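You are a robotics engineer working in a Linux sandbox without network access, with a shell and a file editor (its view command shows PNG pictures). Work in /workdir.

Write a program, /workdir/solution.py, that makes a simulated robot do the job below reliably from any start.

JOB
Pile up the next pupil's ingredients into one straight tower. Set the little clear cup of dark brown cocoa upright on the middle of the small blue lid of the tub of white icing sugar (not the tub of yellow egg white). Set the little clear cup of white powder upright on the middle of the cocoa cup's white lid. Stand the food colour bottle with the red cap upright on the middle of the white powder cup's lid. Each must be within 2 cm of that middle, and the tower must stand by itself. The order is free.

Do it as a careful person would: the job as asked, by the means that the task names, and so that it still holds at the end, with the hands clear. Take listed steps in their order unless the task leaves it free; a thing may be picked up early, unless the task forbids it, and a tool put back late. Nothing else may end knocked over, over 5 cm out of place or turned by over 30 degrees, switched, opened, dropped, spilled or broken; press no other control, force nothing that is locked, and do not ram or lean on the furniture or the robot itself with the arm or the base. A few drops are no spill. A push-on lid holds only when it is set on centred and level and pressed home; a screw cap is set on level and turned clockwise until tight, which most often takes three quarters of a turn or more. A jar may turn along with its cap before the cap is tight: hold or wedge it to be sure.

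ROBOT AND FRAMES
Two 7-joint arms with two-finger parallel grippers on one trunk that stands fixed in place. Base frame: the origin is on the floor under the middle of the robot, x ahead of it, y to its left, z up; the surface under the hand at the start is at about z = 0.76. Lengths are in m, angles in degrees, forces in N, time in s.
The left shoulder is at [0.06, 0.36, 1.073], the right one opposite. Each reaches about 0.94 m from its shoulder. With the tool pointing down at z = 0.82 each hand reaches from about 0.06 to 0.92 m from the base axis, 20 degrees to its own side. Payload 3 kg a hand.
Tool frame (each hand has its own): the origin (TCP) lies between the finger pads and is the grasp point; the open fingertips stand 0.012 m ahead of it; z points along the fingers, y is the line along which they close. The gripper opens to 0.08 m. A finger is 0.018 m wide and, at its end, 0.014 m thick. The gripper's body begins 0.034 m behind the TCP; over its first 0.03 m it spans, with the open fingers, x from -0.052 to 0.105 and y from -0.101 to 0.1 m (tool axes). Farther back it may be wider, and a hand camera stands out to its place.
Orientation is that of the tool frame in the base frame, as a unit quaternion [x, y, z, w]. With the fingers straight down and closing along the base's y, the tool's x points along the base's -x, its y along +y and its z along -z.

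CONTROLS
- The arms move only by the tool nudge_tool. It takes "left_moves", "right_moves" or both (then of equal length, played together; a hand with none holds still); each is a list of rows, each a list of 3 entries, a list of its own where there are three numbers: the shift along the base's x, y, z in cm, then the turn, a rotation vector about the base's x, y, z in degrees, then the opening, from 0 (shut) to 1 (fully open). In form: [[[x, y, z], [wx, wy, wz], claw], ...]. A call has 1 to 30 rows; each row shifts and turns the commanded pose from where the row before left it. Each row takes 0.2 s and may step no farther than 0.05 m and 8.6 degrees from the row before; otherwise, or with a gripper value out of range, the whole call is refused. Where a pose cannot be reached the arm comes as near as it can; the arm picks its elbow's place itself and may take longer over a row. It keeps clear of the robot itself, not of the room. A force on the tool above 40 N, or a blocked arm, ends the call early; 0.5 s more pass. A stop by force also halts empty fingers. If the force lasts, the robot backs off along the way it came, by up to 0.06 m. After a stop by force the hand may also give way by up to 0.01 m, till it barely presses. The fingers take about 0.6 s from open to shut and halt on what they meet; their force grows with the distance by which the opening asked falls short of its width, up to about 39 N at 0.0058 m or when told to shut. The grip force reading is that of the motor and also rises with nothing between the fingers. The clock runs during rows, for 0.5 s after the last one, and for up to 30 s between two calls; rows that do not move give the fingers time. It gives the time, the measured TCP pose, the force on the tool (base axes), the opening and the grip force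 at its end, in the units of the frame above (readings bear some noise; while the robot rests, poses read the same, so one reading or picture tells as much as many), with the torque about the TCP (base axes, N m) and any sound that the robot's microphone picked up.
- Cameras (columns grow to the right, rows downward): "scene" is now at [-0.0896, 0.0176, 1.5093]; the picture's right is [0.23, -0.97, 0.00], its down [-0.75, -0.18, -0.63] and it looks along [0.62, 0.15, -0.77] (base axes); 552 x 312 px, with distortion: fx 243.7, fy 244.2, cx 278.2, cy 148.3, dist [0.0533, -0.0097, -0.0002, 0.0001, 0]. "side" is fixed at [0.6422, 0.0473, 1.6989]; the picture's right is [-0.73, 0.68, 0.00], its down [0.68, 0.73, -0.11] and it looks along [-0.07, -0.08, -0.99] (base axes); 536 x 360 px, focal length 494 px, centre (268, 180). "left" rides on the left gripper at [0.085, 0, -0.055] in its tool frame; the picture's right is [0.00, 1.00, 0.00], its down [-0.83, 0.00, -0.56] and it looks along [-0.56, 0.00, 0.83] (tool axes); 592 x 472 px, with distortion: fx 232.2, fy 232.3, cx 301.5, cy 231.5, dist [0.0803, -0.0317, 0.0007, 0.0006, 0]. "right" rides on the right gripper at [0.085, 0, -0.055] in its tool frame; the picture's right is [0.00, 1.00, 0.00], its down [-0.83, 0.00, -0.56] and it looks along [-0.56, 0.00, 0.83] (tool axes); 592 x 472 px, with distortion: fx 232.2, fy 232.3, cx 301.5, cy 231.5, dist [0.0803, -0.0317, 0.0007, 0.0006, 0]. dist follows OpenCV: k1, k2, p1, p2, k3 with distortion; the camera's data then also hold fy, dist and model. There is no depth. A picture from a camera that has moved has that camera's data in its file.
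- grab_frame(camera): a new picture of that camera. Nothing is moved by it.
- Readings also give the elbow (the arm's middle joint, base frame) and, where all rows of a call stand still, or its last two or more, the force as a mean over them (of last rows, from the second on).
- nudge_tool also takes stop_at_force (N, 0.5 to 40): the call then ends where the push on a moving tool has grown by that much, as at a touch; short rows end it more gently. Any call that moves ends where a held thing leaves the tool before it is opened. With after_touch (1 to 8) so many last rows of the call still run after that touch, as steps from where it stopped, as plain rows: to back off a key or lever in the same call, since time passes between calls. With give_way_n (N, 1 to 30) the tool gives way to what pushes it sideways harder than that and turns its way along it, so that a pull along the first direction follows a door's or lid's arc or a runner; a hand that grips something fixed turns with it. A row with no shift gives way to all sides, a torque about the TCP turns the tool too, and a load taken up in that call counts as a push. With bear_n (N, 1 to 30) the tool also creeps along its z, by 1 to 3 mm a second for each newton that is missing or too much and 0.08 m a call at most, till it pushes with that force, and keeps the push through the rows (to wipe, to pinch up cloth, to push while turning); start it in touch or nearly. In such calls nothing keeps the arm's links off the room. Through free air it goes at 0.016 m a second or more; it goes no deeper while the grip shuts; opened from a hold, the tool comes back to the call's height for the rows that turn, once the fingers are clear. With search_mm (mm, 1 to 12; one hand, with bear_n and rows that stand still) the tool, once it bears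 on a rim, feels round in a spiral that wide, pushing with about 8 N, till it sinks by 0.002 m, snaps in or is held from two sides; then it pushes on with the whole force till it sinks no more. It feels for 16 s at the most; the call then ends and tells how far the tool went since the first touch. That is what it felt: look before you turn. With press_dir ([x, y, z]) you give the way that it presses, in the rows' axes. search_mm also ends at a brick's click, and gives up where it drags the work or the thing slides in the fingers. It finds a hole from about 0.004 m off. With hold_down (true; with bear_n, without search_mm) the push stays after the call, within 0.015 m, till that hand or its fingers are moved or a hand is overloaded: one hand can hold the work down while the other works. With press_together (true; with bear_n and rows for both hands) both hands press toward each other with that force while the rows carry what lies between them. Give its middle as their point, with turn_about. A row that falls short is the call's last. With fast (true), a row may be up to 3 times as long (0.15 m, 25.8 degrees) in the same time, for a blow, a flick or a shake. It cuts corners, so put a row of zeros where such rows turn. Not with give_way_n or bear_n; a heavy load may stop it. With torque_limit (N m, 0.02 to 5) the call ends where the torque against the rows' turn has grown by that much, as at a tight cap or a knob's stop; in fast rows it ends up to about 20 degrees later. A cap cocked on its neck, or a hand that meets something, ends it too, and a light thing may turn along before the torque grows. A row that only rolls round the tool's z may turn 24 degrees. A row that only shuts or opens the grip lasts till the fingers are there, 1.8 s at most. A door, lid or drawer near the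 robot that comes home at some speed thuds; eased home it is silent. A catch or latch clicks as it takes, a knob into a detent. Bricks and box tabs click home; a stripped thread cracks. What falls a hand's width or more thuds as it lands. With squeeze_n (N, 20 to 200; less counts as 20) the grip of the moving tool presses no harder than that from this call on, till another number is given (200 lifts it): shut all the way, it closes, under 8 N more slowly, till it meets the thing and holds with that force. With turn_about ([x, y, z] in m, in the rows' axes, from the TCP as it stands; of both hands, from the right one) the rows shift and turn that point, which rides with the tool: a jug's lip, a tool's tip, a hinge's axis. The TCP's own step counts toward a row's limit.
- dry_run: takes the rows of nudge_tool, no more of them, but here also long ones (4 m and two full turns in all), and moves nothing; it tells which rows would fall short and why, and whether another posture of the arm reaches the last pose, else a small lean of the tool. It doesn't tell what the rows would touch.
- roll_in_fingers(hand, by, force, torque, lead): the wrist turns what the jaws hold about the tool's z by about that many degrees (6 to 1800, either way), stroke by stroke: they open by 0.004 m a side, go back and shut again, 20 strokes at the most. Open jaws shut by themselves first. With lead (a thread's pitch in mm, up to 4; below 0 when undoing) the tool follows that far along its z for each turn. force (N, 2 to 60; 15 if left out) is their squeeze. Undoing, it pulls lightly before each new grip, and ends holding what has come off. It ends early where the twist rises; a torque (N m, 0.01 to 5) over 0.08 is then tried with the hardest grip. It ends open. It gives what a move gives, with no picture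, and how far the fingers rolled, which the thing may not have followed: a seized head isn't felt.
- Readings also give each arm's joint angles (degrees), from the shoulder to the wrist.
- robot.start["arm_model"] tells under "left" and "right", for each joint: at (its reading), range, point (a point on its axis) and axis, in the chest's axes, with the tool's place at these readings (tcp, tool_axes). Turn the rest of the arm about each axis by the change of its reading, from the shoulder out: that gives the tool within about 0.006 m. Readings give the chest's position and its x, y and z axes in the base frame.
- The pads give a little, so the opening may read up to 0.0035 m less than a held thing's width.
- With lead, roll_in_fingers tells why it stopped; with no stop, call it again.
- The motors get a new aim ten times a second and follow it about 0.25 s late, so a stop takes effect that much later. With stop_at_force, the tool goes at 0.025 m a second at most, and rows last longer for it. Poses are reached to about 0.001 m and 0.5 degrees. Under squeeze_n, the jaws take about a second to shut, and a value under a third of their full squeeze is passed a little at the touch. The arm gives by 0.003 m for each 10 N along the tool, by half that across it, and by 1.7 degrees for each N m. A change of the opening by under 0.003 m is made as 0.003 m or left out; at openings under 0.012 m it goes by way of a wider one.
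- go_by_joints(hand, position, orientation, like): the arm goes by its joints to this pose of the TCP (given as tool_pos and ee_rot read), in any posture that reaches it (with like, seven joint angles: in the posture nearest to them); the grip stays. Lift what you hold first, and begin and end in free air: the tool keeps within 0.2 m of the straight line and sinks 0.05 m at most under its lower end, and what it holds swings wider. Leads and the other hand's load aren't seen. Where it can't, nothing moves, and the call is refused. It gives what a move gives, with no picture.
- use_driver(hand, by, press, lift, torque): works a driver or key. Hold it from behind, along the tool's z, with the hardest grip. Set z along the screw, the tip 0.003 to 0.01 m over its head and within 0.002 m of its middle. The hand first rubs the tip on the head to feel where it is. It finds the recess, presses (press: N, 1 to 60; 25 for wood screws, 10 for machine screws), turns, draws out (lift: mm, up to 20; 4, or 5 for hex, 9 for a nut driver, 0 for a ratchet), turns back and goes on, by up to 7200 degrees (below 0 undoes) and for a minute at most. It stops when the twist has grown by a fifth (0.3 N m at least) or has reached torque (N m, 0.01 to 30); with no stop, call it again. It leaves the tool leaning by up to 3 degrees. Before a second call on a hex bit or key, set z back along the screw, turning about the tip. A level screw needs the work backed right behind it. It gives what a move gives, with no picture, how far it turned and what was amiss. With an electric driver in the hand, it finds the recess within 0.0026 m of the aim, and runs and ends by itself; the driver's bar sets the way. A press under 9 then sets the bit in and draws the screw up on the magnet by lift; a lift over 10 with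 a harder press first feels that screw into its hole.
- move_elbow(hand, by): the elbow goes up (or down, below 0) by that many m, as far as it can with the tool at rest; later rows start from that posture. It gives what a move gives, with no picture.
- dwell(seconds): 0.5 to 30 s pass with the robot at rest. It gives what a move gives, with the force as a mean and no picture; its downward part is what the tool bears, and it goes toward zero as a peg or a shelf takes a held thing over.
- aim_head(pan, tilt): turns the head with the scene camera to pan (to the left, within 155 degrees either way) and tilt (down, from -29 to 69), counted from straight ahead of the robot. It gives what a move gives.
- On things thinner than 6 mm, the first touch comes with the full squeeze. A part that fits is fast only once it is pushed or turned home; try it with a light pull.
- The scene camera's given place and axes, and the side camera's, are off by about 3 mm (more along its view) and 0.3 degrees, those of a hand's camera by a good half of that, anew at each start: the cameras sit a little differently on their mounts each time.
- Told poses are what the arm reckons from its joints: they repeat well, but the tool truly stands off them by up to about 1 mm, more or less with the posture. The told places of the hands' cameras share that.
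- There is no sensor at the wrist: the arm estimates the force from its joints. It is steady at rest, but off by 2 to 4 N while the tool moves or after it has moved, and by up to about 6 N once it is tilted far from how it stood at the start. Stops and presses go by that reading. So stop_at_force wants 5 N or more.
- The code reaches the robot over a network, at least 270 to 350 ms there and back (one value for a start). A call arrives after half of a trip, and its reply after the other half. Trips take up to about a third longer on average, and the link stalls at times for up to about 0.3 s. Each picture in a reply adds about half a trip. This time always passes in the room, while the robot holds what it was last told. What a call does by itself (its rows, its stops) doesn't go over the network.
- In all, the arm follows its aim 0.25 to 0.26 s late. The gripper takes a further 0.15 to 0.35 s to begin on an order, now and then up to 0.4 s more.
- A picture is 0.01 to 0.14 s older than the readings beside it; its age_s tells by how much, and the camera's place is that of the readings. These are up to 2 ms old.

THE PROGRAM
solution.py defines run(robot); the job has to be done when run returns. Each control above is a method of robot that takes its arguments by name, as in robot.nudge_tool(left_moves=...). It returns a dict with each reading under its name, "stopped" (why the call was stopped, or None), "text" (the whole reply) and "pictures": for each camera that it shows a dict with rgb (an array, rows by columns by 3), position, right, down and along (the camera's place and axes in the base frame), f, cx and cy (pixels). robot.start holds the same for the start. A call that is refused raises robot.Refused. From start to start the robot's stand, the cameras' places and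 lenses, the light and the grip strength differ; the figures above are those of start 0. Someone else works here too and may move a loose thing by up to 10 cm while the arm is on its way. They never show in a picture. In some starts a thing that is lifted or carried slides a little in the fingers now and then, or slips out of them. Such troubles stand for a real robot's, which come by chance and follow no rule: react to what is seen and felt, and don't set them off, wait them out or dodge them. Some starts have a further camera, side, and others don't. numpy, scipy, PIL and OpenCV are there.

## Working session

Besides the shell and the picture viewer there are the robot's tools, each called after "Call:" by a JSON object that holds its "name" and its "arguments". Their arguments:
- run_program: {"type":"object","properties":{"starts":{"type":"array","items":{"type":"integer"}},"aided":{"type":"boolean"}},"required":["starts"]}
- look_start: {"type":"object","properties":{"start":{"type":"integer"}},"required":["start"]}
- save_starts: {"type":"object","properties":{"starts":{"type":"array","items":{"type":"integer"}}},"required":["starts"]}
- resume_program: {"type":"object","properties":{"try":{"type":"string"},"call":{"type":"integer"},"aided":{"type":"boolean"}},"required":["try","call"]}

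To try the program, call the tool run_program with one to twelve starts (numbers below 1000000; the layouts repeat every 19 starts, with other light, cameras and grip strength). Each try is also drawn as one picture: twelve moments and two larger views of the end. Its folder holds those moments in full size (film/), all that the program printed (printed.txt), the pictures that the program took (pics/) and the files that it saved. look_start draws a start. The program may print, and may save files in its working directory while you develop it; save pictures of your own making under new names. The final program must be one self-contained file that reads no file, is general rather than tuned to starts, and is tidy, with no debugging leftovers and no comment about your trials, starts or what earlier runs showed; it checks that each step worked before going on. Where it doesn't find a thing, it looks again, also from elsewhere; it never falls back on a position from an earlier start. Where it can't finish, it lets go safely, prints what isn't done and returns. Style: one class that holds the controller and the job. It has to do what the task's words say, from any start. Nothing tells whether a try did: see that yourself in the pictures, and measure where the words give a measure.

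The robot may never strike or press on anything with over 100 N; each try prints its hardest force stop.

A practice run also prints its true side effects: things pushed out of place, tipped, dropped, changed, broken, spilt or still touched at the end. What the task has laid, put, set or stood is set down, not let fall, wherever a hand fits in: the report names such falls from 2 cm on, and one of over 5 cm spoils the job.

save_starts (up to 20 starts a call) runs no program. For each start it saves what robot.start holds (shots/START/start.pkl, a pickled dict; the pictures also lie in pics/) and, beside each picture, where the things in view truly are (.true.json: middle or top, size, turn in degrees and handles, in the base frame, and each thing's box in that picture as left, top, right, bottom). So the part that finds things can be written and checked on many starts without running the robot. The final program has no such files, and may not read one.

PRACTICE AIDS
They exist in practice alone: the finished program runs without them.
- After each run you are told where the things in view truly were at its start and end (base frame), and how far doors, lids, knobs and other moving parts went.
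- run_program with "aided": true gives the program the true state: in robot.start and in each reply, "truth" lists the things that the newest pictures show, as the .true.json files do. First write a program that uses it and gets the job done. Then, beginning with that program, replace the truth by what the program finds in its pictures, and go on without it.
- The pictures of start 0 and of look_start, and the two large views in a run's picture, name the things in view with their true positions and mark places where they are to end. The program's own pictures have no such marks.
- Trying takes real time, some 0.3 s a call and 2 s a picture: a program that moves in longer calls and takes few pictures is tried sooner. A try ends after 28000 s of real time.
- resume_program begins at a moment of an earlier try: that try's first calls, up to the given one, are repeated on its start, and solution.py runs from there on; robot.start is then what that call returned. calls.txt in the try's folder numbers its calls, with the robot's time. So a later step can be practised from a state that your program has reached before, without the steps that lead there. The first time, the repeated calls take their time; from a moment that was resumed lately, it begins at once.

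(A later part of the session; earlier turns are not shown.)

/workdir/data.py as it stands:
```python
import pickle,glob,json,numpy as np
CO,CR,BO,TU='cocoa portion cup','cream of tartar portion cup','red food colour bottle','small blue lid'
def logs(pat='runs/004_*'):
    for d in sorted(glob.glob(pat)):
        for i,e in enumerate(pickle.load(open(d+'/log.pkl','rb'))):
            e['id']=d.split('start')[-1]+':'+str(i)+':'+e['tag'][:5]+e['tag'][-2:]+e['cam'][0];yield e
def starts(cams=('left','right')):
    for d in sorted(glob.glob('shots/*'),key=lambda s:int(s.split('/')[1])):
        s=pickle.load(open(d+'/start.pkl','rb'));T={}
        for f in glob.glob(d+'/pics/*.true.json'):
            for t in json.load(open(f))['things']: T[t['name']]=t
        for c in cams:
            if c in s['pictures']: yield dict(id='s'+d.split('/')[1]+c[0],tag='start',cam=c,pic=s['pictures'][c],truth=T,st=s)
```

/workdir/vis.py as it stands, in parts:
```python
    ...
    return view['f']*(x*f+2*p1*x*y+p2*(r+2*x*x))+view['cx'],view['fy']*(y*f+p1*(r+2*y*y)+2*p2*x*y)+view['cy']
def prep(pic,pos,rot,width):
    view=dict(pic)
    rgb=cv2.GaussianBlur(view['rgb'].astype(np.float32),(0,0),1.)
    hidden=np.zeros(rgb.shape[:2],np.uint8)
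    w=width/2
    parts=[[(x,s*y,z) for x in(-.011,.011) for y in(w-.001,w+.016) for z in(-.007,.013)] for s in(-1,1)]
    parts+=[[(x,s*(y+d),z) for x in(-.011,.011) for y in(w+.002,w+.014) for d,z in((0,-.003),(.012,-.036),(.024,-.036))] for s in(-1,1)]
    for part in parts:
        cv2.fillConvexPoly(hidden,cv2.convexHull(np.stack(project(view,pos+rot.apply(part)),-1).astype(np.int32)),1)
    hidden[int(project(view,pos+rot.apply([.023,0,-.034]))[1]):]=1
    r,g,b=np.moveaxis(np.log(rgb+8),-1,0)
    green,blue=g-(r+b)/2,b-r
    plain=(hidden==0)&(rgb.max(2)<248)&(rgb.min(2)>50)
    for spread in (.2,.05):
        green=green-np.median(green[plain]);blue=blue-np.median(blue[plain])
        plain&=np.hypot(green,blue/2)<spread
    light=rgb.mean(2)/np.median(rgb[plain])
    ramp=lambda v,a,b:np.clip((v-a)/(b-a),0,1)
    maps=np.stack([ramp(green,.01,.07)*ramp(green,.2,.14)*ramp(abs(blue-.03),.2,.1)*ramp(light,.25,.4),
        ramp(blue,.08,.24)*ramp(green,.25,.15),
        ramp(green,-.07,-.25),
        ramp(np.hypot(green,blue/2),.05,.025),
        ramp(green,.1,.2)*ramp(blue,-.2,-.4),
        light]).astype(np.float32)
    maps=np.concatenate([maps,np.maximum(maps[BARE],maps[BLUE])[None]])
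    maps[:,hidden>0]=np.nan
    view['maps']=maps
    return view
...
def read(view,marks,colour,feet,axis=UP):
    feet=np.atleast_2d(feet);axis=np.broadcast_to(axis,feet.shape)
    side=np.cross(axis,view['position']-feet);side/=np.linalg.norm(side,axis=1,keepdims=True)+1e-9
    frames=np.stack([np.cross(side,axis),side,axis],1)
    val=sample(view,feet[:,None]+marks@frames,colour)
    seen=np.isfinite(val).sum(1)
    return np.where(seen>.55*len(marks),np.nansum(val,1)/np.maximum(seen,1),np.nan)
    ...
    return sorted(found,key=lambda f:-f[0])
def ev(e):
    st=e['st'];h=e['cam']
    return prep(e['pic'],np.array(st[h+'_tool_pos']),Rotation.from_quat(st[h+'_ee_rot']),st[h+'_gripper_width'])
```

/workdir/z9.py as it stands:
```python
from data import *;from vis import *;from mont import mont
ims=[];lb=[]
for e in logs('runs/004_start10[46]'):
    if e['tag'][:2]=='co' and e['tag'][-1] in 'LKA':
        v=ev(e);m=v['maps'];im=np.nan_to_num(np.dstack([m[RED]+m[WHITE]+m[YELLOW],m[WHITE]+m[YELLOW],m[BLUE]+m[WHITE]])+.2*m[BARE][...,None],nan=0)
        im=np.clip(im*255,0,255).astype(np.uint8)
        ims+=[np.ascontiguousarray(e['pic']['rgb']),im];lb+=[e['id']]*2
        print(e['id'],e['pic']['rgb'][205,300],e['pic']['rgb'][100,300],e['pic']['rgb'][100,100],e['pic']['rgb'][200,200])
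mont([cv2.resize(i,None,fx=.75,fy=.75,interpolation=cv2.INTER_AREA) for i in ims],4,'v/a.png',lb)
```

View /workdir/v/a.png

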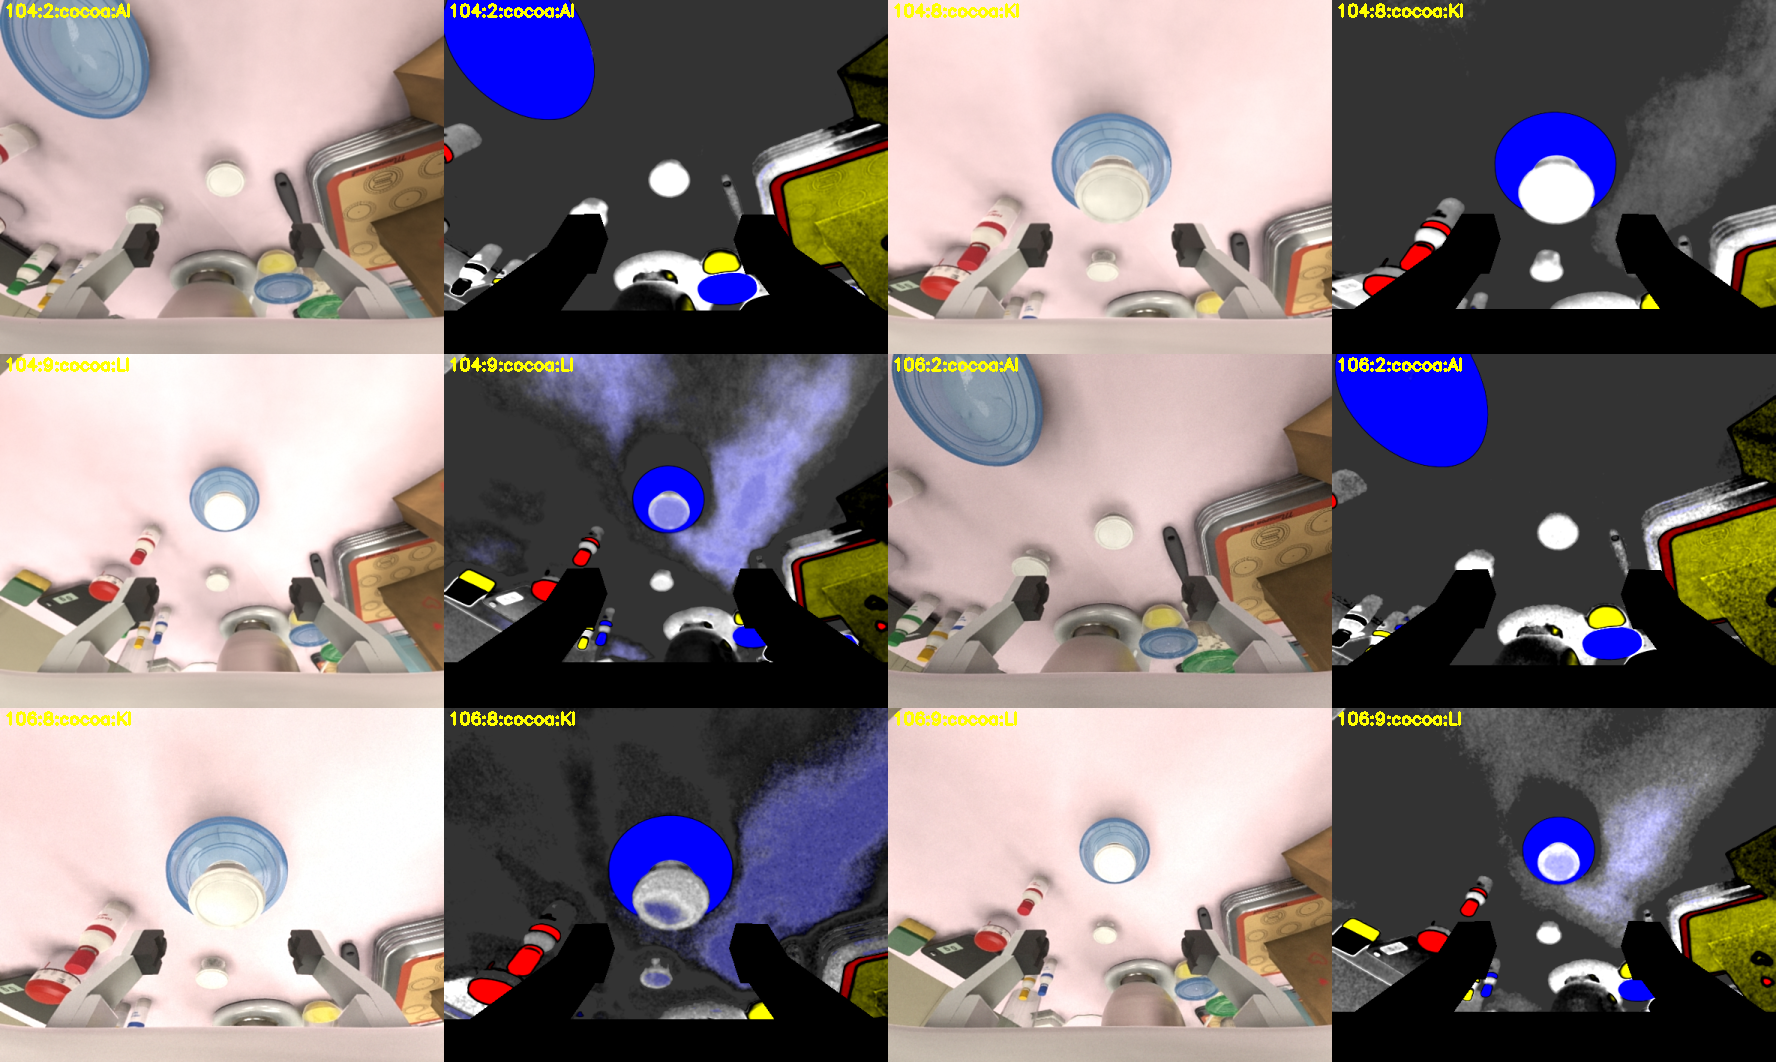

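```bash
cd /workdir && python - <<'E'
s=open('vis.py').read()
a=s.index('    r,g,b=np.moveaxis');b=s.index('    ramp=lambda')
s=s[:a]+'''    log=np.log(rgb+8);clipped=rgb>250
    plain=(hidden==0)&~clipped.any(2)&(rgb.min(2)>50)
    tints=(log[plain]-log[plain][:,1:2])[:,::2]
    hist+=np.histogram2d(*tints.T,bins=200,range=[(-.5,.5)]*2)[0]
    peak=np.unravel_index(cv2.GaussianBlur(hist,(0,0),2).argmax(),hist.shape)
    view['tint']=tint=(np.array(peak)-99.5)*.005
    log-=np.insert(tint,1,0).astype(np.float32)
    floor=np.where(clipped,9,log).min(2,keepdims=True)
    r,g,b=np.moveaxis(np.where(clipped,np.maximum(log,floor),log),-1,0)
    green,blue=np.where(clipped[...,1],.08,g-(r+b)/2),np.where(clipped[...,1],.03,b-r)
    light=rgb.mean(2)/np.median(rgb[hidden==0])
'''+s[b:]
s=s.replace("def prep(pic,pos,rot,width):","def prep(pic,pos,rot,width,hist):")
s=s[:s.index('def ev(e)')]+'''import os,collections
H=collections.defaultdict(lambda:np.zeros((200,200)))
GAIN=float(os.environ.get('GAIN',1));NOISE=float(os.environ.get('NOISE',0));BLUR=float(os.environ.get('BLUR',0))
def ev(e):
    st=e['st'];h=e['cam'];p=dict(e['pic']);im=p['rgb'].astype(np.float32)
    if BLUR: im=cv2.GaussianBlur(im,(0,0),BLUR)
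    p['rgb']=np.clip(im*GAIN+np.random.randn(*im.shape)*NOISE,0,255)
    return prep(p,np.array(st[h+'_tool_pos']),Rotation.from_quat(st[h+'_ee_rot']),st[h+'_gripper_width'],H[e['id'].split(':')[0],h])
'''
open('vis.py','w').write(s)
E
python z9.py >/dev/null; for g in "GAIN=1" "GAIN=1.15" "NOISE=5 BLUR=0.8 GAIN=0.8"; do echo == $g; env $g python z3.py | cut -c1-200 | grep -E "^(\('(cup|bot|tub)', '(:A|:B|survey|low|:H|:L)'|cup|bot|tub)"; done
```

```text
== GAIN=1
('bot', ':A') 10 score med 0.66 err mean [ 0.9 -0.4] max [3.  2.4] worst [(0.56, '105:18:red f:Ar'), (0.63, '106:18:red f:Ar')]
('bot', ':B') 10 score med 0.78 err mean [ 0.8 -0.3] max [3.6 2.6] worst [(0.69, '106:19:red f:Br'), (0.73, '103:31:red f:Br')]
('bot', ':H') 2 score med 0.74 err mean [1.3 0.2] max [1.6 0.4] worst [(0.73, '103:28:red f:Hr'), (0.75, '103:22:red f:Hr')]
('bot', 'survey') 8 score med 0.65 err mean [ 0.9 -1.3] max [2.6 3. ] worst [(0.48, '105:0:surveeyr'), (0.56, '106:0:surveeyr')]
('cup', ':A') 16 score med 0.74 err mean [ 0.7 -0.9] max [3.  4.4] worst [(0.63, '102:10:cream:Ar'), (0.66, '104:2:cocoa:Al')]
('cup', ':B') 16 score med 0.95 err mean [ 0.1 -0.6] max [4.6 4. ] worst [(0.69, '102:11:cream:Br'), (0.88, '105:11:cream:Br')]
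('cup', 'low') 16 score med 0.53 err mean [2.6 0.4] max [7.  3.6] worst [(0.39, '102:1:lowowr'), (0.39, '105:1:lowowr')]
('cup', 'survey') 16 score med 0.53 err mean [ 1.2 -0.3] max [4. 3.] worst [(0.45, '105:0:surveeyr'), (0.46, '101:0:surveeyr')]
('tub', ':H') 24 score med 0.75 err mean [ 0.2 -0.9] max [2.  3.6] worst [(0.66, '102:14:cream:Hr'), (0.67, '102:22:red f:Hr')]
('tub', ':L') 24 score med 0.72 err mean [ 0.1 -1.1] max [2.4 4.4] worst [(0.68, '102:17:cream:Lr'), (0.68, '102:25:red f:Lr')]
('tub', 'low') 8 score med 0.98 err mean [ 0.3 -0.4] max [1.6 2.6] worst [(0.9, '102:1:lowowr'), (0.95, '106:1:lowowr')]
('tub', 'survey') 8 score med 0.96 err mean [-0.2 -0.7] max [2. 3.] worst [(0.91, '102:0:surveeyr'), (0.94, '105:0:surveeyr')]
tub [(0.67, 's13r', [1.12, 0.37], 0.69), (0.54, 's1r', [0.5, 0.08], 0.83), (0.54, '107:2:cocoa:Al', [0.55, 0.02], 0.79), (0.53, '103:2:cocoa:Al', [0.55, 0.02], 0.78), (0.52, 's16r', [0.55, 0.07], 0.8)
cup [(0.34, '106:11:cream:Br', [0.96, 0.03], 0.76), (0.32, 's12l', [0.75, -0.09], 0.86), (0.32, '104:19:red f:Br', [0.87, -0.34], 0.93), (0.31, '104:2:cocoa:Al', [1.11, 0.02], 0.97), (0.3, '106:14:cre
bot [(0.29, '106:22:red f:Hr', [0.69, 0.1], 0.48), (0.29, '103:34:red f:Hr', [0.7, 0.03], 0.55), (0.29, '102:22:red f:Hr', [0.71, 0.1], 0.57), (0.28, '100:22:red f:Hr', [0.64, 0.11], 0.55), (0.27, '10
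== GAIN=1.15
('bot', ':A') 10 score med 0.66 err mean [ 0.9 -0.4] max [3.  2.6] worst [(0.56, '105:18:red f:Ar'), (0.62, '106:18:red f:Ar')]
('bot', ':B') 10 score med 0.79 err mean [ 0.7 -0.3] max [3.6 2.4] worst [(0.69, '106:19:red f:Br'), (0.74, '103:31:red f:Br')]
('bot', ':H') 2 score med 0.74 err mean [1.3 0.2] max [1.6 0.4] worst [(0.73, '103:28:red f:Hr'), (0.75, '103:22:red f:Hr')]
('bot', 'survey') 8 score med 0.67 err mean [ 0.9 -1.2] max [2.6 3. ] worst [(0.49, '105:0:surveeyr'), (0.58, '101:0:surveeyr')]
('cup', ':A') 16 score med 0.74 err mean [ 0.5 -0.9] max [3.  4.4] worst [(0.63, '102:10:cream:Ar'), (0.64, '107:10:cream:Ar')]
('cup', ':B') 16 score med 0.94 err mean [ 0.1 -0.6] max [4.6 4. ] worst [(0.69, '102:11:cream:Br'), (0.88, '105:11:cream:Br')]
('cup', 'low') 16 score med 0.52 err mean [2.7 0.5] max [7.  3.6] worst [(0.39, '102:1:lowowr'), (0.4, '105:1:lowowr')]
('cup', 'survey') 16 score med 0.49 err mean [ 1.2 -0.3] max [4.  3.6] worst [(0.0, '106:0:surveeyr MISS 0.06'), (0.45, '106:0:surveeyr')]
('tub', ':H') 24 score med 0.75 err mean [ 0.2 -0.9] max [2.  3.6] worst [(0.66, '102:14:cream:Hr'), (0.67, '102:22:red f:Hr')]
('tub', ':L') 24 score med 0.72 err mean [ 0.2 -1.1] max [2.4 4.4] worst [(0.68, '102:17:cream:Lr'), (0.68, '102:25:red f:Lr')]
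('tub', 'low') 8 score med 0.98 err mean [ 0.3 -0.4] max [1.6 2.6] worst [(0.9, '102:1:lowowr'), (0.95, '106:1:lowowr')]
('tub', 'survey') 8 score med 0.95 err mean [-0.2 -0.7] max [2. 3.] worst [(0.91, '102:0:surveeyr'), (0.94, '105:0:surveeyr')]
tub [(0.68, 's13r', [1.12, 0.37], 0.69), (0.54, 's1r', [0.5, 0.08], 0.83), (0.54, '107:2:cocoa:Al', [0.55, 0.02], 0.79), (0.53, '103:2:cocoa:Al', [0.55, 0.02], 0.78), (0.52, 's16r', [0.55, 0.07], 0.8)
cup [(0.59, '106:9:cocoa:Ll', [0.76, -0.17], 0.99), (0.42, '100:24:red f:Kr', [1.05, -0.29], 1.11), (0.39, '104:9:cocoa:Ll', [0.82, 0.08], 1.0), (0.37, '107:10:cream:Ar', [1.09, -0.34], 1.09), (0.35, 
bot [(0.29, '106:22:red f:Hr', [0.69, 0.1], 0.48), (0.29, '103:34:red f:Hr', [0.7, 0.03], 0.55), (0.29, '102:22:red f:Hr', [0.71, 0.1], 0.57), (0.28, '100:22:red f:Hr', [0.64, 0.11], 0.55), (0.27, '10
== NOISE=5 BLUR=0.8 GAIN=0.8
('bot', ':A') 10 score med 0.62 err mean [ 0.8 -0.2] max [2.6 2.6] worst [(0.44, '105:18:red f:Ar'), (0.55, '100:18:red f:Ar')]
('bot', ':B') 10 score med 0.73 err mean [ 0.8 -0.2] max [3.4 2. ] worst [(0.68, '105:19:red f:Br'), (0.68, '106:19:red f:Br')]
('bot', ':H') 2 score med 0.69 err mean [1.1 0.6] max [1.6 1.2] worst [(0.68, '103:22:red f:Hr'), (0.7, '103:28:red f:Hr')]
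('bot', 'survey') 8 score med 0.58 err mean [ 1.1 -0.8] max [3.  2.6] worst [(0.42, '105:0:surveeyr'), (0.48, '101:0:surveeyr')]
('cup', ':A') 16 score med 0.63 err mean [ 0.7 -0.9] max [3. 4.] worst [(0.44, '102:10:cream:Ar'), (0.51, '104:10:cream:Ar')]
('cup', ':B') 16 score med 0.77 err mean [ 0.2 -0.5] max [5.  3.4] worst [(0.6, '102:11:cream:Br'), (0.63, '105:11:cream:Br')]
('cup', 'low') 16 score med 0.42 err mean [3.1 0.5] max [8.8 4.6] worst [(0.32, '105:1:lowowr'), (0.33, '101:1:lowowr')]
('cup', 'survey') 16 score med 0.44 err mean [ 1.2 -0.3] max [4. 3.] worst [(0.35, '100:0:surveeyr'), (0.36, '105:0:surveeyr')]
('tub', ':H') 24 score med 0.75 err mean [ 0.1 -0.9] max [2.  3.6] worst [(0.66, '102:14:cream:Hr'), (0.66, '102:22:red f:Hr')]
('tub', ':L') 24 score med 0.71 err mean [ 0.1 -1.1] max [2.4 4. ] worst [(0.67, '102:17:cream:Lr'), (0.68, '102:25:red f:Lr')]
('tub', 'low') 8 score med 0.98 err mean [ 0.3 -0.3] max [1.6 2.6] worst [(0.89, '102:1:lowowr'), (0.95, '106:1:lowowr')]
('tub', 'survey') 8 score med 0.95 err mean [-0.2 -0.7] max [2. 3.] worst [(0.9, '102:0:surveeyr'), (0.93, '105:0:surveeyr')]
tub [(0.66, 's13r', [1.12, 0.38], 0.69), (0.54, 's1r', [0.5, 0.08], 0.83), (0.54, '107:2:cocoa:Al', [0.55, 0.02], 0.79), (0.53, '103:2:cocoa:Al', [0.55, 0.02], 0.78), (0.52, 's16r', [0.55, 0.07], 0.8)
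cup [(0.33, '106:11:cream:Br', [0.96, 0.02], 0.77), (0.31, '104:19:red f:Br', [0.87, -0.34], 0.93), (0.3, '100:19:red f:Br', [0.87, -0.34], 0.98), (0.29, 's2l', [0.95, -0.32], 1.01), (0.29, '104:2:coc
bot [(0.32, '102:22:red f:Hr', [0.71, 0.1], 0.57), (0.31, '103:34:red f:Hr', [0.69, 0.05], 0.63), (0.29, '106:22:red f:Hr', [0.69, 0.1], 0.49), (0.29, '100:22:red f:Hr', [0.64, 0.11], 0.55), (0.28, '1
```

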